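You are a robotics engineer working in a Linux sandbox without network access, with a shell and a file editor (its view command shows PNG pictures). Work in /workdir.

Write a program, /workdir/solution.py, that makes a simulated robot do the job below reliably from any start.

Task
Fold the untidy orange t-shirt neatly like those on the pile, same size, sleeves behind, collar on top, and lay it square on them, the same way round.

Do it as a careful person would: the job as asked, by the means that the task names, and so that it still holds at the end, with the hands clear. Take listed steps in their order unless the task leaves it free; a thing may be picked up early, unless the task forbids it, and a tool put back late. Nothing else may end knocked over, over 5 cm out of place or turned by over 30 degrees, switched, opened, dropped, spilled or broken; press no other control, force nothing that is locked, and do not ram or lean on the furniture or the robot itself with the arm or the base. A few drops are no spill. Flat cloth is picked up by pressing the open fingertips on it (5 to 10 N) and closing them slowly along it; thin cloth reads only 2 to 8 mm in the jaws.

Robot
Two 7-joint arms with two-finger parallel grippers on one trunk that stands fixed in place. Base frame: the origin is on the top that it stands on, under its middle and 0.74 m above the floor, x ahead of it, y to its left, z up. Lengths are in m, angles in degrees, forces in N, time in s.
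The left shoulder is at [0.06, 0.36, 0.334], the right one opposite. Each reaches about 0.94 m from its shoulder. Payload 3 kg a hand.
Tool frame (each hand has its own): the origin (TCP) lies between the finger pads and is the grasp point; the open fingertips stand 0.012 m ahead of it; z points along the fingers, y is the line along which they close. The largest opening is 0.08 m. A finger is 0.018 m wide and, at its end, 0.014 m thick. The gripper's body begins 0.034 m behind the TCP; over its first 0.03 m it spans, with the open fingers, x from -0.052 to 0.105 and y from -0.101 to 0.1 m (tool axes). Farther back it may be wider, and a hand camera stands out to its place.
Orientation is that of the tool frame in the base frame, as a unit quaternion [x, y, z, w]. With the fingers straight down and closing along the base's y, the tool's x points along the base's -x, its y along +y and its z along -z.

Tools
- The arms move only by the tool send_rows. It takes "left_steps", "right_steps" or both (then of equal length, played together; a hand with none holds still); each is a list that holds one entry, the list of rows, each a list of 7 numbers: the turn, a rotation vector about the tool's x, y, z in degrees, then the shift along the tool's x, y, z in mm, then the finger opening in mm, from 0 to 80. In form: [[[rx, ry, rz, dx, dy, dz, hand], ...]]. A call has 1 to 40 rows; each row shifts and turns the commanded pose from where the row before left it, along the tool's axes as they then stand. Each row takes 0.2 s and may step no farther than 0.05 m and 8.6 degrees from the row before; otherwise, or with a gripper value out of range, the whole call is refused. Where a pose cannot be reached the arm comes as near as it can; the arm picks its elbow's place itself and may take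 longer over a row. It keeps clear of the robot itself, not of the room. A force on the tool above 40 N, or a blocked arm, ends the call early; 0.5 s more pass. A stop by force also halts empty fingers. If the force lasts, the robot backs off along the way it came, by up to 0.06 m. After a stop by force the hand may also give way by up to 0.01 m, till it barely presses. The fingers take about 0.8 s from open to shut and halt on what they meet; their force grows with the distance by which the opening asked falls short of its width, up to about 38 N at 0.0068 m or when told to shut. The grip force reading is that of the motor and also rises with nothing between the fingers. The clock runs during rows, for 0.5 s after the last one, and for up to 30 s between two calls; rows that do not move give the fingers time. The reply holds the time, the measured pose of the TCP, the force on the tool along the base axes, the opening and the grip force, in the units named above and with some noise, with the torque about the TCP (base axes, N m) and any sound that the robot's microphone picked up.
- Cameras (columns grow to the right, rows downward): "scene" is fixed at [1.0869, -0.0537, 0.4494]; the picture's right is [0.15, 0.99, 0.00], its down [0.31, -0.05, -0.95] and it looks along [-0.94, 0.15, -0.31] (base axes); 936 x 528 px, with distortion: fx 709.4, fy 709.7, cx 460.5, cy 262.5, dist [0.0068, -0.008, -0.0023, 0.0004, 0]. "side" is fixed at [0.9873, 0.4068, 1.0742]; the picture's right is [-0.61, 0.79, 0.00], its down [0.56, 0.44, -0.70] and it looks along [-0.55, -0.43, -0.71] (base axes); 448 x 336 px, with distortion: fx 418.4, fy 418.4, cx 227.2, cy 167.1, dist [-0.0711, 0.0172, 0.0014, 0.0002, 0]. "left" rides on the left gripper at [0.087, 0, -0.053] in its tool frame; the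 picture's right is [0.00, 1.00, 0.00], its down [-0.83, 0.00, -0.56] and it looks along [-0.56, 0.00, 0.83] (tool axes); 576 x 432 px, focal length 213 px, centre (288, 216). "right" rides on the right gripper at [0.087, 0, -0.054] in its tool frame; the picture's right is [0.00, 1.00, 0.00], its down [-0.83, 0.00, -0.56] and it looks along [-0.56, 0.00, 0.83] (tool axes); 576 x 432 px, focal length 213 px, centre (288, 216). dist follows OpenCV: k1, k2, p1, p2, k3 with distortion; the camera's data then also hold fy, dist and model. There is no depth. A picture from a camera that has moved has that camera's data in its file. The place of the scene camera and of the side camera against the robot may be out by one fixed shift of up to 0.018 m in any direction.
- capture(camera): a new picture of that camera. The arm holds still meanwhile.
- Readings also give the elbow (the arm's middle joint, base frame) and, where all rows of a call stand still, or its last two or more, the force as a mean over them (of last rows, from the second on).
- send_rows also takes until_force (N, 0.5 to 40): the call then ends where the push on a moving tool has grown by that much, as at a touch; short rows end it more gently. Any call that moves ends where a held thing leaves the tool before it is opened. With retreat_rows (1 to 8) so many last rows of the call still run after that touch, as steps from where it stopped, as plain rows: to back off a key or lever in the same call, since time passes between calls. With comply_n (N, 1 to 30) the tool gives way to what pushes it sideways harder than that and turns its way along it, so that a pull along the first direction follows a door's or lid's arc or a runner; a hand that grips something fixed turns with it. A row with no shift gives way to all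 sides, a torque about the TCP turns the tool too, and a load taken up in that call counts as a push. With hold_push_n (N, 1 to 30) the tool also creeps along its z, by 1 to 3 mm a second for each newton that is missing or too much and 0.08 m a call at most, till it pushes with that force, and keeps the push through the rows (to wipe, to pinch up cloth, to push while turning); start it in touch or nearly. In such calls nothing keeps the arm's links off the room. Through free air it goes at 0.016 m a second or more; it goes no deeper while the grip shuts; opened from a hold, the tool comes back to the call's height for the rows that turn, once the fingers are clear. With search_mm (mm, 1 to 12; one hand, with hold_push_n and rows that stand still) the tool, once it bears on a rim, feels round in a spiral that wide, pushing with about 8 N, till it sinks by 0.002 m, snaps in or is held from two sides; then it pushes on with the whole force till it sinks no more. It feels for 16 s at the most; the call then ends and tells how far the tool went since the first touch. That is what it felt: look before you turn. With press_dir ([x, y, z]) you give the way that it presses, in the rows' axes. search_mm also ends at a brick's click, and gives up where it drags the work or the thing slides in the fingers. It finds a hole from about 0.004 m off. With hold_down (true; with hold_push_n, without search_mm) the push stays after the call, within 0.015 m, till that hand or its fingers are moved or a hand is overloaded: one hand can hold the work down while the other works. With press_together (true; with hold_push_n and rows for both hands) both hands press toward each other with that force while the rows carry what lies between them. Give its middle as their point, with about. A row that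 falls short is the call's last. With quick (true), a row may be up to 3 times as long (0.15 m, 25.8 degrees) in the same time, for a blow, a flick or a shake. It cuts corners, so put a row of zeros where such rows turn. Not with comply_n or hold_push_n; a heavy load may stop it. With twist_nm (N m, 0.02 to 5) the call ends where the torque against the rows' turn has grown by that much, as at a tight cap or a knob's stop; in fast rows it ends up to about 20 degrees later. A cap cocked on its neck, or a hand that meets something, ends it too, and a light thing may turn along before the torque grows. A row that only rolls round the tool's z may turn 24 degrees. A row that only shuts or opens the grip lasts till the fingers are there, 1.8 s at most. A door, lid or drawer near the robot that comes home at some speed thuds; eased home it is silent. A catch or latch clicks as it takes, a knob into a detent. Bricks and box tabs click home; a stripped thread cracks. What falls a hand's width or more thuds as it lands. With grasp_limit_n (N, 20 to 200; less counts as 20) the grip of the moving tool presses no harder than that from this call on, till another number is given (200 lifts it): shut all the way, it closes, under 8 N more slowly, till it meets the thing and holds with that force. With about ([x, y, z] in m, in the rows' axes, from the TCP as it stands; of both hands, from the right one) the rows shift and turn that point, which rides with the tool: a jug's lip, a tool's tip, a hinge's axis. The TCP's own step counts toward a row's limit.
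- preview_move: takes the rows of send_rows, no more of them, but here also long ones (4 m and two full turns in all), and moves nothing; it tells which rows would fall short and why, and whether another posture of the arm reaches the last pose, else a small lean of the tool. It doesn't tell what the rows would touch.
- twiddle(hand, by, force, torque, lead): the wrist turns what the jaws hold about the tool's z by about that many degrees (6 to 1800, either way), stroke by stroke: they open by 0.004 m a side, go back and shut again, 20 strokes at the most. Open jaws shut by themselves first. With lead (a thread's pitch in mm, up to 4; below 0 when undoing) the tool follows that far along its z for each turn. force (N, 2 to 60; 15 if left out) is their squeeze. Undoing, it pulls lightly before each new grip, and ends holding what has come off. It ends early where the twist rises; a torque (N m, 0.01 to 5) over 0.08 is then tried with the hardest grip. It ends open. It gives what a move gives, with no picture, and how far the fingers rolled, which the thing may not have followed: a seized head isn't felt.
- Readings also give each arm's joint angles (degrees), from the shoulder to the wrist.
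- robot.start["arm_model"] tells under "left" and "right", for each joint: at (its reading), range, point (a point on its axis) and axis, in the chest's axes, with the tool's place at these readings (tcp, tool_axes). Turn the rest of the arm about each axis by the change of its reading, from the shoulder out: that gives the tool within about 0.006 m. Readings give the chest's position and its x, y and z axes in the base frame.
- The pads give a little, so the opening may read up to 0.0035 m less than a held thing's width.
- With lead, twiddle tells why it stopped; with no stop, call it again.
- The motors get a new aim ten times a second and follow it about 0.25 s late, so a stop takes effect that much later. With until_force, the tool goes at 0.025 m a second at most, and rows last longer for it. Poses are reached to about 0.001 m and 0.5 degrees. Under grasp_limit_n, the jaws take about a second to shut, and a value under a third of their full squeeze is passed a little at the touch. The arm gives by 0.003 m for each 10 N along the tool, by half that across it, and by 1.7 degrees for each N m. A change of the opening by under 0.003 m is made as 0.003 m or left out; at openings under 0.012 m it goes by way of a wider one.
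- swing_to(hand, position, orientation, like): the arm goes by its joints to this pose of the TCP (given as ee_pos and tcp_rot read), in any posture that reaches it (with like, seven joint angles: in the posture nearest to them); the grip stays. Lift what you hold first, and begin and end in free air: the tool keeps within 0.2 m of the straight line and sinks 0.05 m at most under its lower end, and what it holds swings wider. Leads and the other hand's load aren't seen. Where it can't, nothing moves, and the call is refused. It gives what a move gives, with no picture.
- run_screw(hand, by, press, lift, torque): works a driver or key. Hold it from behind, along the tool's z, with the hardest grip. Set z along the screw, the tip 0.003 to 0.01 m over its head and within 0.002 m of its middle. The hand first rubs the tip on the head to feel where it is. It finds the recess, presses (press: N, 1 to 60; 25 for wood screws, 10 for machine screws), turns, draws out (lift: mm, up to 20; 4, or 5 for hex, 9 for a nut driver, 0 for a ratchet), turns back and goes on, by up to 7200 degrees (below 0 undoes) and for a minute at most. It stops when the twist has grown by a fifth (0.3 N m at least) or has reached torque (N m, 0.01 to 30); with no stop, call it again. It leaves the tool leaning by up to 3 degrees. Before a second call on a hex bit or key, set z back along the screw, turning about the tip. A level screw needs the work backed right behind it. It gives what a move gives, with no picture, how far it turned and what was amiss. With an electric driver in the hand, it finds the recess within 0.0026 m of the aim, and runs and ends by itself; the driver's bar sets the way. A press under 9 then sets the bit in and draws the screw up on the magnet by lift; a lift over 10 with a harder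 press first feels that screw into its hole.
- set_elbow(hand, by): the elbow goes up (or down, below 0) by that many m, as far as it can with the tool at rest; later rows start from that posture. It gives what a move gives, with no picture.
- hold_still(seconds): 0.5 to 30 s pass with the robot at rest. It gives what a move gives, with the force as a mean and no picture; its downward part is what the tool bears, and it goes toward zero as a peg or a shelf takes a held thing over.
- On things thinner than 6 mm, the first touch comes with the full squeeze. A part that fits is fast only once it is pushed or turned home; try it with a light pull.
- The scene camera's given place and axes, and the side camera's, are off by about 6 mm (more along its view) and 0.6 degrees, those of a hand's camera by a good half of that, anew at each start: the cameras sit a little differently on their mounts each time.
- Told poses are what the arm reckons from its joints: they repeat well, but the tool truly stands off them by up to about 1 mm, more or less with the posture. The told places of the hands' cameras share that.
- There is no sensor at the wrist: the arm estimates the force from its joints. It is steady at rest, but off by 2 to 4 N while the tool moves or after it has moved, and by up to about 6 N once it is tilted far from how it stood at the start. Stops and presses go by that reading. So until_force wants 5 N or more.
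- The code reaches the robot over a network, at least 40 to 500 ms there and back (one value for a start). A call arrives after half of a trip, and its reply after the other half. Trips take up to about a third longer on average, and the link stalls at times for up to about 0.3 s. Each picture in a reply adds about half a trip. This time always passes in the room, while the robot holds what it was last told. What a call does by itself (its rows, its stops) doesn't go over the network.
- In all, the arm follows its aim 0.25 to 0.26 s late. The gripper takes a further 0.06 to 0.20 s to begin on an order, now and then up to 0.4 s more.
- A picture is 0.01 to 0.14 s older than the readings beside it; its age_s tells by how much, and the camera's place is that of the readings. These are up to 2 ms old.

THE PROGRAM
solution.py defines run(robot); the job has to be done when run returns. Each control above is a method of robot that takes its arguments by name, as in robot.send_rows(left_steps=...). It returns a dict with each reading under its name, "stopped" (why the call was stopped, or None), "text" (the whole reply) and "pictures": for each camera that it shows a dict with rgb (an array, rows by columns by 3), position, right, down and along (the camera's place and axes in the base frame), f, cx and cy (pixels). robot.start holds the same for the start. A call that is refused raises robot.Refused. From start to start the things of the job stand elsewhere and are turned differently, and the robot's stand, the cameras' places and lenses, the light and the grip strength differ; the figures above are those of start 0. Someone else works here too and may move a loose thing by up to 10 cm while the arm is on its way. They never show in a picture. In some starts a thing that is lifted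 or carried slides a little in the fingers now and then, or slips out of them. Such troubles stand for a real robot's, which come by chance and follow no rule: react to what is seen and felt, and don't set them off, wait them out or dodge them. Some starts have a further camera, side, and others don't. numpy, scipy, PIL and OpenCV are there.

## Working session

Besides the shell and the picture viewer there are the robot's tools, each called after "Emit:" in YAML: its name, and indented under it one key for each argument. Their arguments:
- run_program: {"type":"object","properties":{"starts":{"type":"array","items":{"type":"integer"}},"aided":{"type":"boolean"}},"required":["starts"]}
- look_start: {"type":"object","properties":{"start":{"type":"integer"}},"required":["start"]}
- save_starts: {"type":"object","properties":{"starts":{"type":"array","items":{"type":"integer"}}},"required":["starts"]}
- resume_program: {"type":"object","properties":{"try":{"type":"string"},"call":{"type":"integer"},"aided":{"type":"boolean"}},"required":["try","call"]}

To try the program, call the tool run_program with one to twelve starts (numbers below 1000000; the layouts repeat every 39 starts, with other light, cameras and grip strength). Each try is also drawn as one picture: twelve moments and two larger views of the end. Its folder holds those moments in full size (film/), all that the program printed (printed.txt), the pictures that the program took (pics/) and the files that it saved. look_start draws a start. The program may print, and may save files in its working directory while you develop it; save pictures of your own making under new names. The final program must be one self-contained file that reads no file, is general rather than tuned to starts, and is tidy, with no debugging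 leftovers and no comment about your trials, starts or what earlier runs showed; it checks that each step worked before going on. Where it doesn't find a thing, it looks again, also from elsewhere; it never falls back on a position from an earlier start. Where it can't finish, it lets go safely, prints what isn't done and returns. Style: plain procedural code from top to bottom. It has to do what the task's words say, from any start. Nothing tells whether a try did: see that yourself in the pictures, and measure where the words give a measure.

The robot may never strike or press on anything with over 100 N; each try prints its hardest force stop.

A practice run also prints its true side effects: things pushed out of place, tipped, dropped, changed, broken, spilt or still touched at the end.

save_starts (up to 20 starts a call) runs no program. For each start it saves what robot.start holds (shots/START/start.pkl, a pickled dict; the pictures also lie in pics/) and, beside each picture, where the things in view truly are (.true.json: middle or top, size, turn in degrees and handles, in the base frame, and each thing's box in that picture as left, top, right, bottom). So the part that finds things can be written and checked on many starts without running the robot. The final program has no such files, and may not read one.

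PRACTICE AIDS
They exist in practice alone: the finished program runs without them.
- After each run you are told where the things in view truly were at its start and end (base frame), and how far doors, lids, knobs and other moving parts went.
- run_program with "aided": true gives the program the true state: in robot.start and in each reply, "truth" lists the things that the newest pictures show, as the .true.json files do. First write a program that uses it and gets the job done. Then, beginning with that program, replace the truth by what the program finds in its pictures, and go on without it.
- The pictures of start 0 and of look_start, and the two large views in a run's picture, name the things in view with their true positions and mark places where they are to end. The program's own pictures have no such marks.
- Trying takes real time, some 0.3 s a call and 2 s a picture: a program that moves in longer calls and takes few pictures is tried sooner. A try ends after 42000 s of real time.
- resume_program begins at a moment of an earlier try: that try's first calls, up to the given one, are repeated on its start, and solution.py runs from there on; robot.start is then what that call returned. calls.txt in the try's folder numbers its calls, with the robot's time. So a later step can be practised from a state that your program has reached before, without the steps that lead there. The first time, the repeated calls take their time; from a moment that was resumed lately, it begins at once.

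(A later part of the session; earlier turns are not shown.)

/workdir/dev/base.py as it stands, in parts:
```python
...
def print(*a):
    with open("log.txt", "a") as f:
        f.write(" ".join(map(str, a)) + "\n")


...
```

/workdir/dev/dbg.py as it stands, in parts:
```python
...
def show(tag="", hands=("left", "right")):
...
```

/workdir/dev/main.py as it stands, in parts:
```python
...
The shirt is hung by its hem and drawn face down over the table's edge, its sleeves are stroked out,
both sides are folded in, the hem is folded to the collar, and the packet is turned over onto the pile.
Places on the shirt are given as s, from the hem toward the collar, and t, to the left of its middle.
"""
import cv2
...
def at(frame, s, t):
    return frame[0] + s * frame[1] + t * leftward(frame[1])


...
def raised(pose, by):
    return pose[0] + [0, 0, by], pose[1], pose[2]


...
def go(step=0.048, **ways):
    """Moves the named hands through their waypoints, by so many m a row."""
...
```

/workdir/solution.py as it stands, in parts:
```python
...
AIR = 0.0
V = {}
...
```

```bash
cd /workdir; sed -n 330,760p dev/main.py; cat dev/var.py
```

```text
    log("overlap", float((was & now).sum() / max(1, (was | now).sum())))  # DBG
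    if AIR: return True  # DBG
    return (was & now).sum() > 0.5 * (was | now).sum()


# ---------------------------------------------------------------- handling cloth

def let_go(away=(0, 0), opening=28):
    """Opens the fingers of both hands a little and takes them this way up off the cloth."""
    go(step=0.015, **{h: [(None, None, opening)] + [(pose[0] + [*away, z], None, None) for z in (0.015, 0.06)]
                      for h, pose in state["aim"].items()})


def pinch(choices, sweeps, check, inward=(0, 0), least=HELD):
    """Pinches the cloth at the first choice of poses that the arms reach; tells whether both hands hold it.

    The hands come down from the side of inward. One that is named in sweeps moves that way while it shuts,
    so that its leading finger stands still on the cloth and the other one gathers the edge up against it.
    """
    side = np.array([*inward, 0])
    for grips in choices:
        ways = {h: [(p + side + [0, 0, 0.06], r, w)] + [raised((p, r, w), z) for z in (0.022, 0.005, 0)]
                for h, (p, r, w) in grips.items()}
        if reachable(**{h: way + [(way[-1][0] - 0.1 * side, None, None)] for h, way in ways.items()}):
            break
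    else:
        raise Trouble("the cloth is out of reach")
    try:
        go(**{h: way[:1] for h, way in ways.items()})
        if check and not still_there(grips["left"][0][:2]):
            print("The cloth has moved; looking again.")
            return False
        go(step=0.03, **{h: way[1:2] for h, way in ways.items()})
        settle(*SIDE)
        go(step=[0.009, 0.0025], **{h: way[2:] for h, way in ways.items()})
        show("down")  # DBG
        shut = {}
        for h, (p, _, opening) in grips.items():
            p = p + [0, 0, 0.0003 * max(0, state["reply"][h + "_ft_force"][2] - 9)]
            sweep = np.array([*sweeps.get(h, (0, 0)), 0]) * opening / 2000
            shut[h] = [(p + sweep * (q - 0.2), None, opening * max(0, 1 - q))
                       for q in ((0.2, 0.4, 0.6, 0.8, 1, 1.2, 1.2) if sweeps else (1,))]
        go(**shut)
        show("shut")  # DBG
        if holding(least):
            return True
        print("Too little cloth in the fingers; pinching again.")
    except Trouble as trouble:
        print("Pinching again:", trouble)
    log("PINCH FAILED")  # DBG
    let_go(inward)
    return False


def carry(*legs):
    """Takes pinched cloth along legs, each a list of (m a row, poses of both hands); tells whether it arrived.

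    The hold is checked after every leg. If a hand has lost it, the cloth is laid back where it was.
    """
    path = [{h: raised(pose, 0.004) for h, pose in state["aim"].items()}]
    for leg in legs:
        done = len(path) - 1
        path += [poses for _, poses in leg]
        try:
            go(step=[step for step, _ in leg], **{h: [poses[h] for _, poses in leg] for h in SIDE})
            show("over")  # DBG
            if holding():
                continue
            print("The cloth slipped from the fingers; laying it back.")
        except Trouble as trouble:
            print("Laying the cloth back:", trouble)
        log("FOLD FAILED")  # DBG
        done += np.argmin([np.linalg.norm(poses["left"][0] - measured("left")[0]) for poses in path[done:]])
        go(step=0.035, **{h: [poses[h] for poses in path[:max(1, done)][::-1]] for h in SIDE})
        let_go()
        return False
    return True


# ---------------------------------------------------------------- the steps

def survey():
    """Finds the pile and the table's edge. The pile's print, seen from four sides, also trues the camera."""
    state["tag"] = "survey"  # DBG
    for _ in range(3):
        first = over_pile(0.055)
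        mark = pile_in(first, 0.055)[1]
        sights = []
        for picture in [first] + [look(mark[0] + dx, mark[1] + dy, yaw, lean) for dx, dy, yaw, lean in
                                  ((0.02, -0.02, 70, 0), (0.14, -0.04, 0, 25), (0, -0.16, -80, 0))]:
            found = pile_in(picture, 0.055)
            if found:
                place, axes = lens(picture, state["mount"])
                sights.append((picture, unit(axes @ ([*found[1], 0.055] - place))))

        def misses(x):
            errors = [x[:3] / 0.004, x[3:6] / 0.006]
            for picture, ray in sights:
                place, axes = lens(picture, x[:6])
                errors.append(np.cross(ray @ axes, x[6:] - place) / 0.0005)
            return np.concatenate(errors)

        fit = least_squares(misses, [0] * 6 + [*mark, 0.055], x_scale=0.001)
        log("mount", fit.x, fit.cost, len(sights))  # DBG
        if len(sights) >= 3 and fit.cost < 30:
            state["mount"] = fit.x[:6]
            state["pile"] = measure_pile(first, fit.x[8])
            state["edge"] = table_edge(first)
            state["strip"] = state["pile"]["width"] + V["more"]
            state["lane"] = min(0.0, state["pile"]["middle"][1] - 0.405)
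            log("edge", state["edge"], "lane", state["lane"])  # DBG
            return
    raise Trouble("the pile could not be measured")


def hem_of_untidy(outline):
    """A frame along the hem, from the corner at the tip of the diagonal fold to the one that lies on the chest."""
    tip = outline[np.argmax(np.linalg.norm(outline - centre(outline), axis=1))]
    inward = unit(centre(outline) - tip)
    far = np.linalg.norm(outline - tip, axis=1)
    sides = [(sign * local((tip, inward), outline)[1] > 0) & (far > 0.04) for sign in (1, -1)]
    sides.sort(key=lambda side: np.sum(np.abs(local(line(outline[side & (far < 0.17)], inward), outline)[1]) < 0.005))
    seam, fold = line(outline[sides[0] & (far < 0.17)], inward), line(outline[sides[1] & (far < 0.33)], inward)
    corner = at(fold, -local(seam, fold[0])[1] / (fold[1] @ leftward(seam[1])), 0)
    hem = leftward(seam[1]) * np.sign(leftward(seam[1]) @ fold[1])
    log("untidy", area(outline), corner, heading(2 * (hem @ fold[1]) * fold[1] - hem), float(seam[1] @ fold[1]))  # DBG
    if not 0.2 < seam[1] @ fold[1] < 0.75 or np.linalg.norm(corner - tip) > 0.04:
        raise Trouble("the corners of the hem can't be made out")
    return corner, 2 * (hem @ fold[1]) * fold[1] - hem


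def spread():
    """Hangs the shirt by the corners of its hem and draws it face down over the table's edge."""
    state["tag"] = "untidy"  # DBG
    for attempt in range(4):
        hem = hem_of_untidy(see_shirt(0.008, 0.36)[0])
        corner, tip = at(hem, BODY - 0.0175, -0.002), at(hem, 0.008, -0.004)
        check_hem(corner, tip)  # DBG
        a = heading(hem[1])
        sweep = way_at(a + 125)
        yaw = np.clip(heading(tip - shoulder("left")[:2]), a - 20, a + 20)
        tilt = next((t for t in range(60) if room("left", np.array([*tip, 0.016]), down(yaw, t)) >= ROOM), 60)
        ready(left=([0.40, 0.25, 0.22], down(yaw * 0.7, tilt * 0.5), 40), right=([0.42, -0.20, 0.22], down(a + 180), 27))
        choices = [{"right": tips(corner - 0.0135 * sweep, 0.0045, down(a + 215), 27),
                    "left": tips(tip + along * hem[1], 0.0018, down(yaw, tilt + more), 40)}
                   for more, along in ((0, 0), (5, 0.002), (8, 0.007), (11, 0.010), (13, 0.015), (15, 0.020))]
        if pinch(choices[attempt:], {"right": sweep}, attempt < 3, inward=(0.02, -0.02)) and hang_and_draw(hem):
            tipped = Rot.from_rotvec([0, 8, 0], degrees=True)
            go(step=0.02, **{h: [(None, None, 30), (p + [-0.005, 0, 0.03], tipped * r, None), (p + [0.05, 0, 0.07], None, None)]
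                             for h, (p, r, _) in state["aim"].items()})
            return
    raise Trouble("the hem could not be held")


def hang_and_draw(hem):
    """Lifts the pinched hem till the shirt hangs free, drapes it over the table's edge and draws it toward the robot."""
    half, edge = np.linalg.norm((state["aim"]["left"][0] - state["aim"]["right"][0])[:2]) / 2, state["edge"]
    near = 0.145 if edge > 0.5 else 0.137
    lane = np.array([near, 0]), unit([0.44 - near, state["lane"]])

    def hold(x, z, slope=0.0, yaw=0.0, lean=0.0):
        """The hem across the lane; with a slope its left end is lower, so that the left sleeve swings out."""
        middle = at(lane, (x - near) / lane[1][0], 0), way_at(heading(lane[1]) + yaw)
        z += AIR  # DBG
        return {h: (np.array([*at(middle, 0, sign * half), z - sign * slope]),
                    down(heading(middle[1]) - 90 * sign, 0, lean, -0.55 * sign * lean), 0) for h, sign in SIDE.items()}

    lifted = {h: (p + [*(0.02 * leftward(hem[1])), 0.045], r, 0) for h, (p, r, _) in state["aim"].items()}
    return carry([(0.02, lifted)],
                 [(0.035, hold(0.37, 0.28, 0.045)), (0.03, hold(0.40, 0.50, 0.045))],
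                 [(0.03, hold(edge + 0.055, 0.50, 0.045)), (0.04, hold(edge + 0.055, 0.33, 0.045)),
                  (0.03, hold(edge - 0.17, 0.27, 0.045)), (0.03, hold(near + 0.10, 0.195, 0, -3)),
                  (0.03, hold(near + 0.033, 0.093, 0, -3, 12)), (0.03, hold(near + 0.015, 0.03, 0, -3, 18)),
                  (0.01, hold(near, 0.024, 0, -3, 20))])


def cuff_tip(outline, frame, sign):
    """s and |t| of the outermost corner of the sleeve on this side."""
    s, t = local(frame, outline)
    k = np.argmax(np.where((s > 0.26) & (s < 0.38), 0.1 * s + sign * t, -1))
    return np.array([s[k], sign * t[k]])


def see_flat():
    """Outline and frame of the shirt, which must lie open and face down."""
    outline, face_up = see_shirt(0.003)
    frame, width = oblong(outline, [1, 0], 0.21)
    length = local(frame, outline)[0].max()
    log("flat", frame[0], heading(frame[1]), "w", width, "l", length, face_up, cuff_tip(outline, frame, -1), cuff_tip(outline, frame, 1))  # DBG
    if face_up or abs(width - BODY) > 0.035 or length < min(LENGTH, state["edge"] - frame[0][0]) - 0.035:
        raise Trouble("the shirt does not lie open and face down")
    left, right = (cuff_tip(outline, frame, sign) for sign in (1, -1))
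    if left[1] + right[1] > 2 * SPAN - 0.004:
        frame = frame[0], unit(at(frame, left[0], (left[1] - right[1]) / 2) - frame[0])
    return outline, frame


def smooth_sleeves():
    """Strokes out a sleeve that is turned over or pleated, while the other hand holds the shirt down."""
    state["tag"] = "flat"  # DBG
    pile = state["pile"]
    for attempt, stroke in enumerate(((0.06, 0.005, 0.003), (0.10, 0.004, 0.002), None)):
        outline, frame = see_flat()
        short = [h for h in ("right", "left") if cuff_tip(outline, frame, SIDE[h])[1] < SPAN - 0.012]
        if AIR and not attempt: short = ["right", "left"]  # DBG
        if not short or not stroke:
            return outline, frame
        a, (begin, high, low) = heading(frame[1]), stroke
        for hand in short:
            sign, other = SIDE[hand], OTHER[hand]
            reach = SPAN + 0.005
            if hand == "left":
                reach = min(reach, pile["middle"][1] - pile["width"] / 2 - 0.025 - at(frame, 0.3, 0)[1])
            hold = tips(at(frame, 0.32, -sign * 0.09), 0, down(a + sign * 90), 50)
            first, middle, last = (tips(at(frame, s, sign * t), z, down(a - sign * 90, pitch), 50) for s, t, z, pitch in
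                                   ((0.315, begin, high, 10), (0.295, 0.18, low, 20), (0.275, reach, low, 28)))
            both = {other: hold, hand: first}
            go(step=[0.048, 0.03], **{h: [raised(pose, 0.07), raised(pose, 0.022)] for h, pose in both.items()})
            settle(*SIDE)
            go(step=[0.009, 0.003], **{h: [raised(pose, 0.005), pose] for h, pose in both.items()})
            show("hold")  # DBG
            go(step=[0.018, 0.015, 0.025, 0.048], **{hand: [middle, last, raised(last, 0.025), raised(last, 0.09)],
                                                     other: [hold, hold, raised(hold, 0.025), raised(hold, 0.07)]})


def see_half():
    """Outline and frame of the shirt with its right side folded in; the frame's axis is that of the strip to be."""
    outline = see_shirt(0.004)[0]
    frame, width = oblong(outline, [1, 0], 0.21)
    s, t = local(frame, outline)
    side = outline[(s > 0.02) & (s < min(0.38, state["edge"] - frame[0][0])) & (t < 0)]
    fold = line(side, frame[1])
    log("half", frame[0], heading(frame[1]), heading(fold[1]), "w", width, "rough", np.abs(local(fold, side)[1]).max())  # DBG
    if abs(width - (BODY + state["strip"]) / 2) > 0.035 or np.abs(local(fold, side)[1]).max() > 0.03:
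        raise Trouble("the right side is not folded in straight")
    return outline, (at(fold, local(fold, frame[0])[0], state["strip"] / 2), fold[1])


def fold_side(near, see, turn, spare):
    """Folds one side in: the hand on that side takes the cuff, the other one the side seam by the hem.

    The hand at the cuff is turned by so many degrees, to be clear of what lies beside it, and ends turned
    the other way, as the cuff does. It stops short of the cuff's mirror image by spare, which the bend takes up.
    """
    sign, far = SIDE[near], OTHER[near]
    for attempt in range(4):
        outline, frame = see()
        state["tag"] = "side" + near  # DBG
        a, across = heading(frame[1]), sign * leftward(frame[1])
        s, t = local(frame, outline)
        seam = np.median(sign * t[(s > 0.03) & (s < 0.1) & (sign * t > 0)]) - V["seam"][0] - 0.002 * attempt
        cuff = cuff_tip(outline, frame, sign) - 0.003 * (1 + attempt)
        log("side", near, "seam", seam, "cuff", cuff, frame[0], a)  # DBG
        go(**{near: [([*at(frame, 0.36, sign * 0.26), 0.2], down(a, 30), 30)],
              far: [([*at(frame, 0.2, -sign * 0.08), 0.2], down(a + sign * 110), 30)]})
        choices = [{near: tips(at(frame, cuff[0], sign * cuff[1]), 0.0012, down(a - sign * turn, 30), 28 + 6 * attempt),
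                    far: tips(at(frame, up, sign * seam), 0.0012, down(a + sign * 179, -lean), V["seam"][1] + 4 * attempt)}
                   for up, lean in ((0.04, 0), (0.04, 15), (0.06, 15), (0.06, 28), (0.08, 28), (0.1, 28))]
        done = pinch(choices, {near: way_at(a - sign * (90 + turn)), far: -across}, attempt < 3)
        if done:
            arc = []
            for q in np.linspace(0, np.pi, 13)[1:]:
                share, poses = (1 - np.cos(q)) / 2, {}
                for h, less, twist in ((near, spare, 2 * sign * turn), (far, V["far"], 0)):
                    p, r, _ = state["aim"][h]
                    flap = sign * local(frame, p[:2])[1] - state["strip"] / 2
                    place = [*(p[:2] - across * share * (2 * flap - less)), 0.014 + 0.018 * share + 0.8 * flap * np.sin(q)]
                    place[2] += AIR  # DBG
                    poses[h] = np.array(place), Rot.from_euler("z", twist * share, degrees=True) * r, 0
                arc.append((0.048, poses))
            done = carry(arc)
        if done:
            let_go(opening=26)
        go(**{near: [([*at(frame, 0.36, sign * 0.15), 0.2], down(a, 30), 80)],
              far: [([*at(frame, 0.22, -sign * 0.12), 0.2], down(a + sign * 110), 80)]})
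        state["tag"] = "folded" + near if done else "flat" if near == "right" else "foldedright"  # DBG
        if done:
            return
    raise Trouble(f"the {near} side could not be held")


def fold_right():
    fold_side("right", smooth_sleeves, 0, 0.022)


def fold_left():
    fold_side("left", see_half, 30, 0.012)


def halve():
    """Folds the hem up to the collar."""
    for attempt in range(4):
        outline = see_shirt(0.006)[0]
        frame, width = oblong(outline, [1, 0], 0.34)
        s, t = local(frame, outline)
        log("strip", frame[0], heading(frame[1]), "w", width, "l", s.max(), "out", np.abs(t).max() - width / 2, profile(outline, frame))  # DBG
        if abs(width - state["strip"]) > 0.035 or np.abs(t).max() > width / 2 + 0.04 or s.max() < 0.33:
            raise Trouble("the sides are not folded in evenly")
        state["tag"] = "halve"  # DBG
        a, along = heading(frame[1]), frame[1]
        inset, opening = 0.005 + 0.003 * attempt, 32 + 6 * attempt
        choices = [{h: tips(at(frame, inset + deeper, sign * (width / 2 - 0.02)), 0.002, down(a - sign * 90, pitch, lean), opening)
                    for h, sign in SIDE.items()}
                   for deeper, pitch, lean in ((0, 0, 0), (0, -6, 3), (0.006, -6, 5), (0.012, -10, 8), (0.02, -10, 10))]
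        ready(**{h: ([*at(frame, 0.2, sign * 0.14), 0.18], down(a - sign * 90), opening) for h, sign in SIDE.items()})
        if not pinch(choices, dict.fromkeys(SIDE, along), attempt < 3, inward=0.06 * along):
            continue
        travel = 2 * (LENGTH - state["pile"]["length"] - local(frame, state["aim"]["left"][0][:2])[0]) - 0.036
        arc = []
        for q in np.linspace(0, np.pi, 18)[1:]:
            share = (1 - np.cos(q)) / 2
            height, tipped = 0.017 + 0.025 * share + 0.14 * np.sin(q), Rot.from_euler("y", 14 * np.sin(q) - 15 * share, degrees=True)
            height += AIR  # DBG
            arc.append((0.048, {h: (np.array([*(p[:2] + share * travel * along), height]), tipped * r, 0)
                                for h, (p, r, _) in state["aim"].items()}))
        if carry(arc[:4], arc[4:]):
            let_go(0.01 * along, 30)
            state["tag"] = "packet"  # DBG
            return
    raise Trouble("the hem could not be held")


def stack():
    """Pinches the packet at its folded edge and turns it over onto the pile."""
    for attempt in range(4):
        state["tag"] = "pile"  # DBG
        top = state["pile"]["top"]
        state["pile"] = measure_pile(over_pile(top, state["pile"]["middle"] + [0.03, 0]), top)
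        state["tag"] = "packet"  # DBG
        outline = see_shirt(0.014, 0.42)[0]
        frame, width = oblong(outline, [1, 0], 0.14)
        s, t = local(frame, outline)
        log("packet", frame[0], heading(frame[1]), "w", width, "l", s.max(), "out", np.abs(t).max() - width / 2, profile(outline, frame))  # DBG
        if s.max() > state["pile"]["length"] + 0.05 or np.ptp(t) > state["pile"]["width"] + 0.06:
            raise Trouble("the shirt is not folded in half")
        state["tag"] = "last"  # DBG
        a, inset, opening = heading(frame[1]), 0.012 + 0.004 * attempt, 40 + 8 * attempt
        choices = [{h: tips(at(frame, inset, sign * GRIP), 0.002, down(a - sign * 90, sign - 6 - more, -5), opening)
                    for h, sign in SIDE.items()} for more in (0, 4, 8)]
        ready(**{h: raised(pose, 0.06) for h, pose in choices[0].items()})
        if pinch(choices, {}, attempt < 3, least=0.004 if attempt < 2 else HELD) and lay(frame):
            return
    raise Trouble("the folded shirt could not be held")


def lay(frame):
    """Hangs the packet over the pile's collar and draws it out to the pile's folded edge; tells whether it got there."""
    pile = state["pile"]
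    outward, top, half = -pile["frame"][1], pile["top"], GRIP + 0.002
    top += AIR  # DBG
    held = local(frame, state["aim"]["left"][0][:2])[0]
    lean, shift = (50, 0) if pile["middle"][0] > 0.3 else (65, -0.012)
    back, end, pitch = 0.214 + shift, 0.009 + held + shift, {"left": -8, "right": -32}

    def over(s, z, tilt, share):
        return {h: (np.array([*at(pile["frame"], s, -sign * half), top + z]),
                    down(heading(outward) - sign * 90, pitch[h] * share, *(tilt * outward)), 0) for h, sign in SIDE.items()}

    lifted = {h: (np.array([*at(frame, 0.03, sign * GRIP), 0.08]), state["aim"][h][1], 0) for h, sign in SIDE.items()}
    hung = {h: (np.array([*at(frame, 0.10, 0.04 + sign * half), top + 0.265]), down(heading(frame[1]) - sign * 90, pitch[h] / 2), 0)
            for h, sign in SIDE.items()}
    if not carry([(0.02, lifted)], [(0.03, hung), (0.035, over(0.065, 0.265, 30, 0.7)), (0.03, over(back, 0.255, lean, 0.7))]):
        return False
    show("above"); snap("scene", "above")  # DBG
    path = over(back, 0.204 - held, lean, 0.7), over((back + end) / 2 - 0.012, 0.124, lean / 2 + 15, 0.85), over(end, 0.04, 30, 1)
    go(step=[0.015, 0.02, 0.02], **{h: [poses[h] for poses in path] for h in SIDE})
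    show("end")  # DBG
    path = over(end, 0.04, 30, 1), over(end - 0.025, 0.06, 30, 1), over(end - 0.03, 0.145, 30, 1)
    go(step=0.015, **{h: [(*poses[h][:2], 36) for poses in path] for h in SIDE})
    go(right=[([0.45, 0.0, 0.28], down(45, 10), 80)])
    snap("scene", "laid")  # DBG
    return True


def pat_flat():
    """Pats the shirt down on the pile, row by row from the collar to the folded edge."""
    pile = state["pile"]
    places = [at(pile["frame"], s, t * (-1) ** k) for k, s in enumerate(V["pat"][0]) for t in V["pat"][1]]
    upright = down(heading(-pile["frame"][1]), 20)
    presses = [tips(xy, pile["top"] + V["pat"][2], eased("left", np.array([*xy, pile["top"] + 0.05]), upright), 30) for xy in places]
    go(left=[raised(state["aim"]["left"], 0.01), raised(presses[0], 0.09)])
    for press in presses:  # DBG
        go(step=[0.04, 0.012], left=[raised(press, 0.033), press]); show("pat"); go(step=0.03, left=[raised(press, 0.03)])  # DBG
    go(left=[raised(presses[-1], 0.12)])  # DBG
    if V: return  # DBG
    go(step=[0.04, 0.012, 0.012, 0.03] * len(presses),
       left=[raised(press, z) for press in presses for z in (0.033, 0, 0, 0.03)])
    go(left=[raised(presses[-1], 0.12)])


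def inspect():
    """Makes sure that the pile has grown by a shirt that lies face up, with its edges on those of the others."""
    state["tag"] = "done"  # DBG
    pile = state["pile"]
    z = pile["top"] + 0.02
    pictures = [over_pile(z, pile["middle"] + shift) for shift in ([0.03, -0.16], [0.03, 0])]
    (_, before), (outline, mark) = (pile_in(picture, z) for picture in pictures)
    base = (np.array(pictures[1]["position"]) - pictures[0]["position"])[:2]
    grown = 0.02 + (pictures[1]["position"][2] - z) * ((before - mark) @ base) / max(base @ base, 1e-4)
    log("grown", float(grown)); finale(pictures[1])  # DBG
    if grown < 0.01:
        raise Trouble("the pile is no higher than before")
    s, t = local(pile["frame"], outline)
    beyond = max(-s.min(), s.max() - pile["length"], np.abs(t).max() - pile["width"] / 2)
    along, aside = local((pile["mark"], pile["frame"][1]), mark)
    if beyond > 0.025 or abs(aside) > 0.025 or not -0.02 < along < 0.04:
        raise Trouble(f"the shirt stands out by {100 * beyond:.1f} cm and its print is {100 * np.hypot(along, aside):.1f} cm off")


def run(robot):
    state.update(robot=robot, reply=robot.start, mount=np.zeros(6), aim={})
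    for h in SIDE:
        state["aim"][h] = (*measured(h), round(1000 * robot.start[h + "_width"]))
    choose(robot)  # DBG
    steps = [(survey, "measure the pile"), (spread, "spread the shirt"), (fold_right, "fold in its right side"),
             (fold_left, "fold in its left side"), (halve, "halve it"), (stack, "lay it on the pile"),
             (pat_flat, "pat it flat"), (inspect, "make it square with the pile")]
    for k, (step, _) in enumerate(steps):
        try:
            step()
        except Exception as trouble:   # a shape that the geometry can't cope with also ends with the hands clear
            log("NOT DONE", traceback.format_exc()[-900:])  # DBG
            print(f"Not done: {', '.join(what for _, what in steps[k:])} ({trouble}).")
            try:
                settle(*SIDE)
                let_go(opening=50)
            except (Trouble, robot.Refused) as other:
                print("The hands could not be lifted clear:", other)
            return
    print("The shirt lies folded on the pile.")

AIR = 0.0
V = {}
P9 = ((0.10, 0.06, 0.025), (-0.045, 0.0, 0.045), 0.014)
P12 = ((0.145, 0.105, 0.065, 0.025), (-0.045, 0.0, 0.045), 0.016)
P10 = ((0.15, 0.12, 0.09, 0.06, 0.028), (-0.035, 0.035), 0.014)
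BASE = dict(more=0.0, seam=(0.008, 36), far=0.002, pat=P9)
A = [dict(pat=P9), dict(pat=P12), dict(pat=P10)]
B = [{}, dict(seam=(0.005, 30)), dict(more=0.002, far=-0.006), dict(seam=(0.005, 30), more=0.002, far=-0.006)]
VARIANTS = {k: {**A[i % 3], **B[i % 4]} for i, k in enumerate((14, 15, 17, 19, 20, 21, 24, 25, 26, 27, 16, 18))}
```

```bash
cd /workdir; cp dev/main.py keep/main_032.py 2>/dev/null || cp dev/main.py dev/keep/main_032.py; ls keep dev | head -50
python3 - <<'E'
import re
p='dev/main.py'; s=open(p).read()
def rep(a,b):
    global s
    assert s.count(a)==1,(a,s.count(a)); s=s.replace(a,b)
rep('state["pile"]["width"] + V["more"]','state["pile"]["width"] - 0.002')
rep('- V["seam"][0] - 0.002 * attempt','- 0.008 - 0.002 * attempt')
rep('V["seam"][1] + 4 * attempt','36 + 4 * attempt')
rep('(far, V["far"], 0)','(far, 0, 0)')
rep('''    places = [at(pile["frame"], s, t * (-1) ** k) for k, s in enumerate(V["pat"][0]) for t in V["pat"][1]]''',
    '''    places = [at(pile["frame"], s, t * (-1) ** k) for k, s in enumerate((0.145, 0.105, 0.065, 0.025)) for t in (-0.045, 0, 0.045)]''')
rep('pile["top"] + V["pat"][2]','pile["top"] + 0.013')
rep('''    for press in presses:  # DBG
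        go(step=[0.04, 0.012], left=[raised(press, 0.033), press]); show("pat"); go(step=0.03, left=[raised(press, 0.03)])  # DBG
    go(left=[raised(presses[-1], 0.12)])  # DBG
    if V: return  # DBG
''','')
rep('inset, opening = 0.005 + 0.003 * attempt, 32 + 6 * attempt','inset, opening = 0.008 + 0.003 * attempt, 36 + 6 * attempt')
rep('smooth_sleeves, 0, 0.022','smooth_sleeves, 0, 0.024')
rep('see_half, 30, 0.012','see_half, 30, 0.008')
rep('(65, -0.012)','(65, -0.010)')
rep('''both sides are folded in, the hem is folded to the collar, and the packet is turned over onto the pile.
''','''both sides are folded in, the hem is folded to the collar, and the packet is turned over onto the pile
and patted flat.
''')
open(p,'w').write(s)
E
cat > dev/final.sh <<'E'
#!/bin/bash
cd /workdir; grep -v '# DBG$' dev/main.py > solution.py; python3 -m py_compile solution.py && grep -nE '\b(V|AIR|log|show|snap|DBG|traceback|finale|choose|profile|check_hem|air_outline)\b' solution.py; wc -l solution.py
E
chmod +x dev/final.sh; dev/final.sh; python3 -m pyflakes solution.py; cat dev/dbg.py | head -120
```

```text
dev:
a1.py
a2.py
a3.py
a4.py
base.py
build.sh
core.py
dbg.py
dbg2.py
f.py
fake.py
fk.py
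h.py
j.sh
k.py
keep.sh
main.py
mk.py
p1.py
p2.py
p3.py
p4.py
r.sh
s.py
sh.py
t1.py
t2.py
t3.py
t4.py
t5.py
top.py
u.py
var.py
w.py

keep:
007_start0
007_start1
007_start10
007_start11
007_start12
007_start14
007_start15
007_start17
007_start22
007_start28
007_start34
007_start4
010_start0
709 solution.py


import time, traceback
T0 = time.time()
IDS = {(1.087, -0.054, 0.449): 0, (1.07, 0.198, 0.515): 1, (0.454, -0.746, 0.447): 2, (1.061, 0.203, 0.492): 3, (1.099, 0.13, 0.483): 4, (0.654, 0.608, 0.406): 5, (1.128, 0.169, 0.398): 6, (0.334, -0.695, 0.411): 7, (0.995, 0.177, 0.41): 8, (0.375, -0.685, 0.467): 9, (1.108, 0.113, 0.344): 10, (0.765, -0.584, 0.347): 11, (0.685, -0.498, 0.451): 12, (0.404, 0.777, 0.455): 13, (0.683, -0.506, 0.436): 14, (1.164, 0.057, 0.323): 15, (1.055, 0.408, 0.391): 16, (0.832, -0.551, 0.449): 17, (1.005, -0.449, 0.383): 18, (1.146, -0.076, 0.365): 19, (1.068, 0.459, 0.301): 20, (0.727, -0.429, 0.399): 21, (0.996, -0.461, 0.423): 22, (0.394, -0.738, 0.517): 23, (0.974, 0.38, 0.291): 24, (1.065, -0.272, 0.496): 25, (0.98, -0.327, 0.295): 26, (1.1, 0.16, 0.457): 27, (0.412, 0.815, 0.37): 28, (1.062, 0.256, 0.314): 29, (0.967, 0.367, 0.464): 30, (0.776, -0.586, 0.299): 31, (1.181, -0.037, 0.323): 32, (0.839, -0.503, 0.525): 33, (0.32, 0.783, 0.357): 34, (0.333, -0.725, 0.37): 35, (1.155, 0.112, 0.332): 36, (0.526, -0.688, 0.357): 37, (1.073, 0.416, 0.304): 38, (1.05, 0.252, 0.424): 39}


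def log(*a):
    with open("log.txt", "a") as f:
        f.write(" ".join(str(np.round(x, 4).tolist()) if isinstance(x, (np.ndarray, float)) else str(x) for x in a) + "\n")


def show(tag="", hands=("left", "right")):
    r = state["reply"]
    log("#", tag, "t=%.1f real=%.0f" % (r["clock"], time.time() - T0), r["stopped"] or "")
    for h in hands:
        log("   ", h[0], r[h + "_ee_pos"], "e", np.round(1000 * (measured(h)[0] - state["aim"][h][0]), 1), "F", r[h + "_ft_force"], "w", r[h + "_width"], r[h + "_grip_force"], [round(a) for a in r[h + "_joint angles"]])
    extra = [l for l in r["text"].split("\n") if not l.startswith(("clock", "left_", "right_", "chest", "left joints", "right joints", "stops so"))]
    if extra:
        log("    text:", extra)


def snap(cam, tag=""):
    r = state["robot"].capture(camera=cam)
    state["shots"] = state.get("shots", 0) + 1
    p = r["pictures"][cam]
    name = "s%02d_%s_%s" % (state["shots"], tag, cam)
    cv2.imwrite(name + ".png", p["rgb"][:, :, ::-1])
    import json
    json.dump({k: np.asarray(v).tolist() for k, v in p.items() if k != "rgb"} | {"truth": r.get("truth")}, open(name + ".json", "w"))
    for t in r.get("truth", []):
        if t["name"] == "orange t-shirt":
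            t = {k: v for k, v in t.items() if k not in ("name", "box", "boxes", "corners")}
            if t != state.get("told"):
                log("    truth", t)
            state["told"] = t
    state["truth"] = r.get("truth")
    return p


def start_id(robot):
    p = robot.start["pictures"].get("scene") or robot.capture(camera="scene")["pictures"]["scene"]
    return IDS.get(tuple(np.round(p["position"], 3).tolist()))


def truth(name="orange t-shirt"):
    return max((t for t in state["truth"] if t["name"] == name), key=lambda t: t["centre"][2])
python3.13: No module named pyflakes
```

```bash
cd /workdir; python3 - <<'E'
import ast, builtins, symtable
src=open('solution.py').read()
top=symtable.symtable(src,'s','exec')
g={s.get_name() for s in top.get_symbols() if s.is_assigned() or s.is_imported() or s.is_namespace()}
used=set()
def walk(t):
    for s in t.get_symbols():
        if s.is_global() and s.is_referenced():
            used.add(s.get_name())
            if s.get_name() not in g and not hasattr(builtins,s.get_name()): print('undefined',s.get_name(),t.get_name())
        if t.get_type()=='function' and s.is_local() and not s.is_referenced() and s.get_name()!='_' and not any(s.get_name() in [x.get_name() for x in c.get_symbols()] for c in t.get_children()): print('unused',s.get_name(),t.get_name())
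    for c in t.get_children(): walk(c)
walk(top)
print('unused globals', g-used-{s.get_name() for s in top.get_symbols() if s.is_referenced()})
print(max(map(len,src.split('\n'))))
E
python3 -c "
for n in (40,55,57,60,62,67,73,78,83,88,91,100): print(n, n%39)"
```

```text
unused .0 genexpr
unused y tips
unused k between
unused .0 genexpr
unused .0 genexpr
unused .0 genexpr
unused away let_go
unused opening let_go
unused pose let_go
unused side pinch
unused sweep pinch
unused corner spread
unused tipped spread
unused .0 genexpr
unused hem hang_and_draw
unused z hold
unused slope hold
unused lean hold
unused middle hold
unused .0 genexpr
unused attempt smooth_sleeves
unused .0 genexpr
unused seam fold_side
unused cuff fold_side
unused a halve
unused inset halve
unused opening halve
unused travel halve
unused height halve
unused tipped halve
unused deeper halve
unused pitch halve
unused lean halve
unused width stack
unused a stack
unused inset stack
unused opening stack
unused more stack
unused path lay
unused s over
unused z over
unused tilt over
unused share over
unused upright pat_flat
unused .0 genexpr
unused .0 genexpr
unused globals {'run'}
133
40 1
55 16
57 18
60 21
62 23
67 28
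73 34
78 0
83 5
88 10
91 13
100 22
```

Emit:
run_program:
  starts: [100,101,102,103,104,105,106,107,108,109,110,111]
  aided: false

```text
start 100: the program ran to its end; ended at 196 s after 103 calls; force stops 0; side effects: none; picture: runs/036_start100/film.png
truly, at the start (base frame, m): orange t-shirt middle [0.275, -0.073, 0.006], its own corners (two of the hem, then the upper outer ends) [[0.265, -0.134, 0.013], [0.148, 0.166, 0.013], [0.258, -0.096, 0.017], [0.357, -0.069, 0.021]], the middle of its top edge [0.261, -0.26, 0.002], 60% lying open; folded orange t-shirt middle [0.323, 0.382, 0.052], turned 90.0 degrees; folded orange t-shirt middle [0.31, 0.383, 0.031], turned 91.0 degrees; folded orange t-shirt middle [0.319, 0.38, 0.01], turned 89.0 degrees
truly, at the end (base frame, m): orange t-shirt middle [0.334, 0.381, 0.073], its own corners (two of the hem, then the upper outer ends) [[0.233, 0.344, 0.073], [0.232, 0.408, 0.075], [0.301, 0.328, 0.071], [0.302, 0.447, 0.076]], the middle of its top edge [0.22, 0.373, 0.068], 27% lying open; folded orange t-shirt middle [0.323, 0.382, 0.052], turned 90.0 degrees; folded orange t-shirt middle [0.31, 0.383, 0.031], turned 91.0 degrees; folded orange t-shirt middle [0.319, 0.38, 0.01], turned 89.0 degrees
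The shirt lies folded on the pile.

start 101: the program ran to its end; ended at 159 s after 95 calls; force stops 0; side effects: none; picture: runs/036_start101/film.png
truly, at the start (base frame, m): orange t-shirt middle [0.275, -0.041, 0.006], its own corners (two of the hem, then the upper outer ends) [[0.23, -0.084, 0.013], [0.319, 0.225, 0.013], [0.248, -0.05, 0.017], [0.343, -0.088, 0.021]], the middle of its top edge [0.151, -0.181, 0.002], 60% lying open; folded orange t-shirt middle [0.323, 0.432, 0.052], turned 90.0 degrees; folded orange t-shirt middle [0.31, 0.433, 0.031], turned 91.0 degrees; folded orange t-shirt middle [0.319, 0.43, 0.01], turned 89.0 degrees
truly, at the end (base frame, m): orange t-shirt middle [0.336, -0.001, 0.007], its own corners (two of the hem, then the upper outer ends) [[0.122, -0.029, 0.01], [0.123, -0.005, 0.015], [0.44, -0.045, 0.023], [0.436, 0.047, 0.019]], the middle of its top edge [0.536, 0.011, 0.001], 49% lying open; folding chart middle [-0.11, 0.1, 0.098], turned 90.0 degrees; folded orange t-shirt middle [0.31, 0.433, 0.031], turned 91.0 degrees; folded orange t-shirt middle [0.323, 0.432, 0.052], turned 90.0 degrees; folded orange t-shirt middle [0.319, 0.43, 0.01], turned 89.0 degrees
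Pinching again: stopped in row 1 (left hand): the arm was blocked (arm near the robot's body); the commanded pose is now the measured one
Pinching again: stopped in row 3 (left hand): the arm was blocked (arm near the robot's body); the commanded pose is now the measured one
Pinching again: stopped in row 5 (left hand): the arm was blocked (arm near the other arm); the commanded pose is now the measured one
Not done: halve it, lay it on the pile, pat it flat, make it square with the pile (stopped in row 2 (left hand): the arm was blocked (arm near the other arm); the commanded pose is now the measured one).

start 102: the program ran to its end; ended at 206 s after 105 calls; force stops 0; side effects: none; picture: runs/036_start102/film.png
truly, at the start (base frame, m): orange t-shirt middle [0.284, -0.006, 0.006], its own corners (two of the hem, then the upper outer ends) [[0.271, -0.067, 0.013], [0.166, 0.237, 0.013], [0.266, -0.029, 0.017], [0.366, -0.006, 0.021]], the middle of its top edge [0.262, -0.192, 0.002], 60% lying open; folded orange t-shirt middle [0.323, 0.432, 0.052], turned 90.0 degrees; folded orange t-shirt middle [0.31, 0.433, 0.031], turned 91.0 degrees; folded orange t-shirt middle [0.319, 0.43, 0.01], turned 89.0 degrees
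truly, at the end (base frame, m): orange t-shirt middle [0.328, 0.432, 0.074], its own corners (two of the hem, then the upper outer ends) [[0.226, 0.375, 0.07], [0.217, 0.455, 0.068], [0.288, 0.386, 0.071], [0.321, 0.482, 0.075]], the middle of its top edge [0.217, 0.421, 0.067], 27% lying open; folded orange t-shirt middle [0.323, 0.432, 0.052], turned 90.0 degrees; folded orange t-shirt middle [0.31, 0.433, 0.031], turned 91.0 degrees; folded orange t-shirt middle [0.319, 0.43, 0.01], turned 89.0 degrees
The shirt lies folded on the pile.

start 103: the program ran to its end; ended at 200 s after 103 calls; force stops 0; side effects: none; picture: runs/036_start103/film.png
truly, at the start (base frame, m): orange t-shirt middle [0.226, -0.06, 0.006], its own corners (two of the hem, then the upper outer ends) [[0.2, -0.117, 0.013], [0.167, 0.203, 0.013], [0.204, -0.078, 0.017], [0.306, -0.078, 0.021]], the middle of its top edge [0.163, -0.236, 0.002], 60% lying open; folded orange t-shirt middle [0.323, 0.382, 0.052], turned 90.0 degrees; folded orange t-shirt middle [0.31, 0.383, 0.031], turned 91.0 degrees
truly, at the end (base frame, m): orange t-shirt middle [0.332, 0.383, 0.073], its own corners (two of the hem, then the upper outer ends) [[0.239, 0.325, 0.072], [0.225, 0.473, 0.068], [0.279, 0.341, 0.071], [0.301, 0.421, 0.073]], the middle of its top edge [0.217, 0.365, 0.064], 29% lying open; folded orange t-shirt middle [0.323, 0.382, 0.052], turned 90.0 degrees; folded orange t-shirt middle [0.31, 0.383, 0.031], turned 91.0 degrees; folded orange t-shirt middle [0.319, 0.38, 0.01], turned 89.0 degrees
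The shirt lies folded on the pile.

start 104: the program ran to its end; ended at 223 s after 114 calls; force stops 0; side effects: none; picture: runs/036_start104/film.png
truly, at the start (base frame, m): orange t-shirt middle [0.288, 0.002, 0.006], its own corners (two of the hem, then the upper outer ends) [[0.249, -0.046, 0.013], [0.298, 0.272, 0.013], [0.262, -0.01, 0.017], [0.361, -0.036, 0.021]], the middle of its top edge [0.182, -0.152, 0.002], 60% lying open; folded orange t-shirt middle [0.323, 0.432, 0.052], turned 90.0 degrees; folded orange t-shirt middle [0.31, 0.433, 0.031], turned 91.0 degrees; folded orange t-shirt middle [0.319, 0.43, 0.01], turned 89.0 degrees
truly, at the end (base frame, m): orange t-shirt middle [0.327, 0.433, 0.074], its own corners (two of the hem, then the upper outer ends) [[0.238, 0.38, 0.065], [0.232, 0.47, 0.077], [0.283, 0.379, 0.071], [0.302, 0.487, 0.076]], the middle of its top edge [0.215, 0.431, 0.064], 27% lying open; folded orange t-shirt middle [0.323, 0.432, 0.052], turned 90.0 degrees; folded orange t-shirt middle [0.31, 0.433, 0.031], turned 91.0 degrees; folded orange t-shirt middle [0.319, 0.43, 0.01], turned 89.0 degrees
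Pinching again: stopped in row 3 (left hand): the arm was blocked (arm near the robot's body); the commanded pose is now the measured one
The shirt lies folded on the pile.

start 105: the program ran to its end; ended at 185 s after 104 calls; force stops 0; side effects: none; picture: runs/036_start105/film.png
truly, at the start (base frame, m): orange t-shirt middle [0.266, 0.005, 0.006], its own corners (two of the hem, then the upper outer ends) [[0.252, -0.055, 0.013], [0.157, 0.252, 0.013], [0.248, -0.017, 0.017], [0.349, 0.003, 0.021]], the middle of its top edge [0.238, -0.18, 0.002], 60% lying open; folded orange t-shirt middle [0.323, 0.432, 0.052], turned 90.0 degrees; folded orange t-shirt middle [0.31, 0.433, 0.031], turned 91.0 degrees; folded orange t-shirt middle [0.319, 0.43, 0.01], turned 89.0 degrees
truly, at the end (base frame, m): orange t-shirt middle [0.335, 0.431, 0.073], its own corners (two of the hem, then the upper outer ends) [[0.233, 0.395, 0.07], [0.232, 0.448, 0.07], [0.32, 0.372, 0.071], [0.315, 0.483, 0.075]], the middle of its top edge [0.218, 0.428, 0.066], 27% lying open; folded orange t-shirt middle [0.323, 0.432, 0.052], turned 90.0 degrees; folded orange t-shirt middle [0.31, 0.433, 0.031], turned 91.0 degrees; folded orange t-shirt middle [0.319, 0.43, 0.01], turned 89.0 degrees
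The shirt lies folded on the pile.

start 106: the program ran to its end; ended at 239 s after 103 calls; force stops 0; side effects: none; picture: runs/036_start106/film.png
truly, at the start (base frame, m): orange t-shirt middle [0.249, -0.083, 0.006], its own corners (two of the hem, then the upper outer ends) [[0.215, -0.134, 0.013], [0.235, 0.187, 0.013], [0.224, -0.097, 0.017], [0.326, -0.114, 0.021]], the middle of its top edge [0.158, -0.246, 0.002], 60% lying open; folded orange t-shirt middle [0.323, 0.382, 0.052], turned 90.0 degrees; folded orange t-shirt middle [0.31, 0.383, 0.031], turned 91.0 degrees; folded orange t-shirt middle [0.319, 0.38, 0.01], turned 89.0 degrees
truly, at the end (base frame, m): orange t-shirt middle [0.328, 0.386, 0.073], its own corners (two of the hem, then the upper outer ends) [[0.225, 0.329, 0.069], [0.219, 0.426, 0.067], [0.295, 0.338, 0.073], [0.301, 0.449, 0.077]], the middle of its top edge [0.215, 0.387, 0.064], 28% lying open; folded orange t-shirt middle [0.323, 0.382, 0.052], turned 90.0 degrees; folded orange t-shirt middle [0.31, 0.383, 0.031], turned 91.0 degrees; folded orange t-shirt middle [0.319, 0.38, 0.01], turned 89.0 degrees
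The shirt lies folded on the pile.

start 107: the program ran to its end; ended at 201 s after 103 calls; force stops 0; side effects: none; picture: runs/036_start107/film.png
truly, at the start (base frame, m): orange t-shirt middle [0.234, -0.02, 0.006], its own corners (two of the hem, then the upper outer ends) [[0.213, -0.078, 0.013], [0.158, 0.239, 0.013], [0.213, -0.04, 0.017], [0.316, -0.033, 0.021]], the middle of its top edge [0.183, -0.2, 0.002], 60% lying open; folded orange t-shirt middle [0.323, 0.432, 0.052], turned 90.0 degrees; folded orange t-shirt middle [0.31, 0.433, 0.031], turned 91.0 degrees; folded orange t-shirt middle [0.319, 0.43, 0.01], turned 89.0 degrees
truly, at the end (base frame, m): orange t-shirt middle [0.331, 0.436, 0.073], its own corners (two of the hem, then the upper outer ends) [[0.229, 0.377, 0.071], [0.228, 0.477, 0.073], [0.296, 0.391, 0.072], [0.294, 0.488, 0.077]], the middle of its top edge [0.218, 0.443, 0.065], 29% lying open; folded orange t-shirt middle [0.323, 0.432, 0.052], turned 90.0 degrees; folded orange t-shirt middle [0.31, 0.433, 0.031], turned 91.0 degrees; folded orange t-shirt middle [0.319, 0.43, 0.01], turned 89.0 degrees
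The shirt lies folded on the pile.

start 108: the program ran to its end; ended at 196 s after 103 calls; force stops 0; side effects: none; picture: runs/036_start108/film.png
truly, at the start (base frame, m): orange t-shirt middle [0.326, 0.023, 0.006], its own corners (two of the hem, then the upper outer ends) [[0.301, -0.034, 0.013], [0.265, 0.286, 0.013], [0.304, 0.004, 0.017], [0.406, 0.005, 0.021]], the middle of its top edge [0.264, -0.154, 0.002], 60% lying open; folded orange t-shirt middle [0.323, 0.432, 0.052], turned 90.0 degrees; folded orange t-shirt middle [0.31, 0.433, 0.031], turned 91.0 degrees; folded orange t-shirt middle [0.319, 0.43, 0.01], turned 89.0 degrees
truly, at the end (base frame, m): orange t-shirt middle [0.331, 0.434, 0.073], its own corners (two of the hem, then the upper outer ends) [[0.224, 0.388, 0.069], [0.221, 0.48, 0.07], [0.291, 0.387, 0.071], [0.302, 0.493, 0.076]], the middle of its top edge [0.22, 0.431, 0.068], 27% lying open; folded orange t-shirt middle [0.323, 0.432, 0.052], turned 90.0 degrees; folded orange t-shirt middle [0.31, 0.433, 0.031], turned 91.0 degrees; folded orange t-shirt middle [0.319, 0.43, 0.01], turned 89.0 degrees
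The shirt lies folded on the pile.

start 109: the program ran to its end; ended at 233 s after 117 calls; force stops 0; side effects: none; picture: runs/036_start109/film.png
truly, at the start (base frame, m): orange t-shirt middle [0.255, -0.002, 0.006], its own corners (two of the hem, then the upper outer ends) [[0.219, -0.053, 0.013], [0.248, 0.268, 0.013], [0.23, -0.016, 0.017], [0.331, -0.035, 0.021]], the middle of its top edge [0.16, -0.163, 0.002], 60% lying open; folded orange t-shirt middle [0.323, 0.432, 0.052], turned 90.0 degrees; folded orange t-shirt middle [0.31, 0.433, 0.031], turned 91.0 degrees; folded orange t-shirt middle [0.319, 0.43, 0.01], turned 89.0 degrees
truly, at the end (base frame, m): orange t-shirt middle [0.328, 0.435, 0.073], its own corners (two of the hem, then the upper outer ends) [[0.227, 0.374, 0.069], [0.224, 0.468, 0.067], [0.28, 0.383, 0.072], [0.301, 0.486, 0.075]], the middle of its top edge [0.214, 0.428, 0.065], 27% lying open; folded orange t-shirt middle [0.323, 0.432, 0.052], turned 90.0 degrees; folded orange t-shirt middle [0.31, 0.433, 0.031], turned 91.0 degrees; folded orange t-shirt middle [0.319, 0.43, 0.01], turned 89.0 degrees
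Pinching again: stopped in row 3 (left hand): the arm was blocked (arm near the other arm); the commanded pose is now the measured one
The shirt lies folded on the pile.

start 110: the program ran to its end; ended at 190 s after 103 calls; force stops 0; side effects: none; picture: runs/036_start110/film.png
truly, at the start (base frame, m): orange t-shirt middle [0.264, -0.007, 0.006], its own corners (two of the hem, then the upper outer ends) [[0.247, -0.067, 0.013], [0.165, 0.244, 0.013], [0.245, -0.029, 0.017], [0.346, -0.013, 0.021]], the middle of its top edge [0.228, -0.191, 0.002], 60% lying open; folded orange t-shirt middle [0.323, 0.432, 0.052], turned 90.0 degrees; folded orange t-shirt middle [0.31, 0.433, 0.031], turned 91.0 degrees; folded orange t-shirt middle [0.319, 0.43, 0.01], turned 89.0 degrees
truly, at the end (base frame, m): orange t-shirt middle [0.332, 0.432, 0.073], its own corners (two of the hem, then the upper outer ends) [[0.229, 0.382, 0.07], [0.221, 0.472, 0.07], [0.311, 0.382, 0.072], [0.32, 0.474, 0.075]], the middle of its top edge [0.217, 0.434, 0.066], 27% lying open; folded orange t-shirt middle [0.323, 0.432, 0.052], turned 90.0 degrees; folded orange t-shirt middle [0.31, 0.433, 0.031], turned 91.0 degrees; folded orange t-shirt middle [0.319, 0.43, 0.01], turned 89.0 degrees
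The shirt lies folded on the pile.

start 111: the program ran to its end; ended at 235 s after 120 calls; force stops 0; side effects: none; picture: runs/036_start111/film.png
truly, at the start (base frame, m): orange t-shirt middle [0.307, 0.033, 0.006], its own corners (two of the hem, then the upper outer ends) [[0.281, -0.023, 0.013], [0.248, 0.297, 0.013], [0.285, 0.015, 0.017], [0.387, 0.015, 0.021]], the middle of its top edge [0.243, -0.143, 0.002], 60% lying open; folded orange t-shirt middle [0.323, 0.432, 0.052], turned 90.0 degrees; folded orange t-shirt middle [0.31, 0.433, 0.031], turned 91.0 degrees; folded orange t-shirt middle [0.319, 0.43, 0.01], turned 89.0 degrees
truly, at the end (base frame, m): orange t-shirt middle [0.332, 0.429, 0.073], its own corners (two of the hem, then the upper outer ends) [[0.229, 0.375, 0.067], [0.236, 0.451, 0.078], [0.291, 0.379, 0.071], [0.304, 0.493, 0.076]], the middle of its top edge [0.218, 0.424, 0.064], 27% lying open; folded orange t-shirt middle [0.323, 0.432, 0.052], turned 90.0 degrees; folded orange t-shirt middle [0.31, 0.433, 0.031], turned 91.0 degrees; folded orange t-shirt middle [0.319, 0.43, 0.01], turned 89.0 degrees
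Too little cloth in the fingers; pinching again.
The shirt lies folded on the pile.
```

```bash
cd /workdir; ls runs/036_start101 runs/036_start101/*/ | head -70; cut -c1-220 runs/036_start101/calls.txt | tail -50
```

```text
runs/036_start101:
calls.txt
film
film.png
pics
printed.txt
solution.py

runs/036_start101/film/:
00_0s.png
01_12s.png
02_25s.png
03_48s.png
04_61s.png
05_73s.png
06_85s.png
07_99s.png
08_110s.png
09_131s.png
10_149s.png
11_159s.png

runs/036_start101/pics/:
000_left.json
000_left.png
000_right.json
000_right.png
000_scene.json
000_scene.png
000_side.json
000_side.png
003_left.json
003_left.png
007_left.json
007_left.png
010_left.json
010_left.png
014_left.json
014_left.png
017_left.json
017_left.png
023_left.json
023_left.png
037_left.json
037_left.png
045_left.json
045_left.png
050_left.json
050_left.png
062_left.json
062_left.png
067_left.json
067_left.png
079_left.json
079_left.png
086_left.json
086_left.png
093_left.json
093_left.png
100_left.json
100_left.png
106_left.json
106_left.png
113_left.json
113_left.png
46 80.9 s send_rows
47 81.2 s preview_move
48 85.5 s send_rows
49 85.7 s capture
50 89.6 s send_rows
51 89.8 s preview_move
52 92.4 s send_rows
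53 92.6 s capture
54 94.7 s send_rows
55 96.2 s send_rows
56 98.5 s send_rows
57 101.8 s send_rows
58 103.9 s send_rows
59 106.5 s send_rows
60 106.7 s preview_move
61 110.4 s send_rows
62 110.7 s capture
63 113.7 s swing_to
64 115.9 s swing_to
65 116.1 s preview_move
66 116.3 s preview_move
67 118.0 s send_rows
68 118.2 s capture
69 120.3 s send_rows
70 121.2 s send_rows
71 123.9 s send_rows
72 124.1 s preview_move
73 127.4 s send_rows
74 127.6 s capture
75 130.7 s swing_to
76 132.8 s swing_to
77 133.1 s preview_move
78 133.3 s preview_move
79 134.9 s send_rows
80 135.2 s capture
81 137.2 s send_rows
82 140.1 s send_rows
83 140.3 s preview_move
84 143.5 s send_rows
85 143.7 s capture
86 146.7 s swing_to
87 148.9 s swing_to
88 149.1 s preview_move
89 149.3 s preview_move
90 151.0 s send_rows
91 151.2 s capture
92 153.3 s send_rows
93 155.0 s send_rows
94 156.4 s send_rows
95 158.6 s send_rows
```

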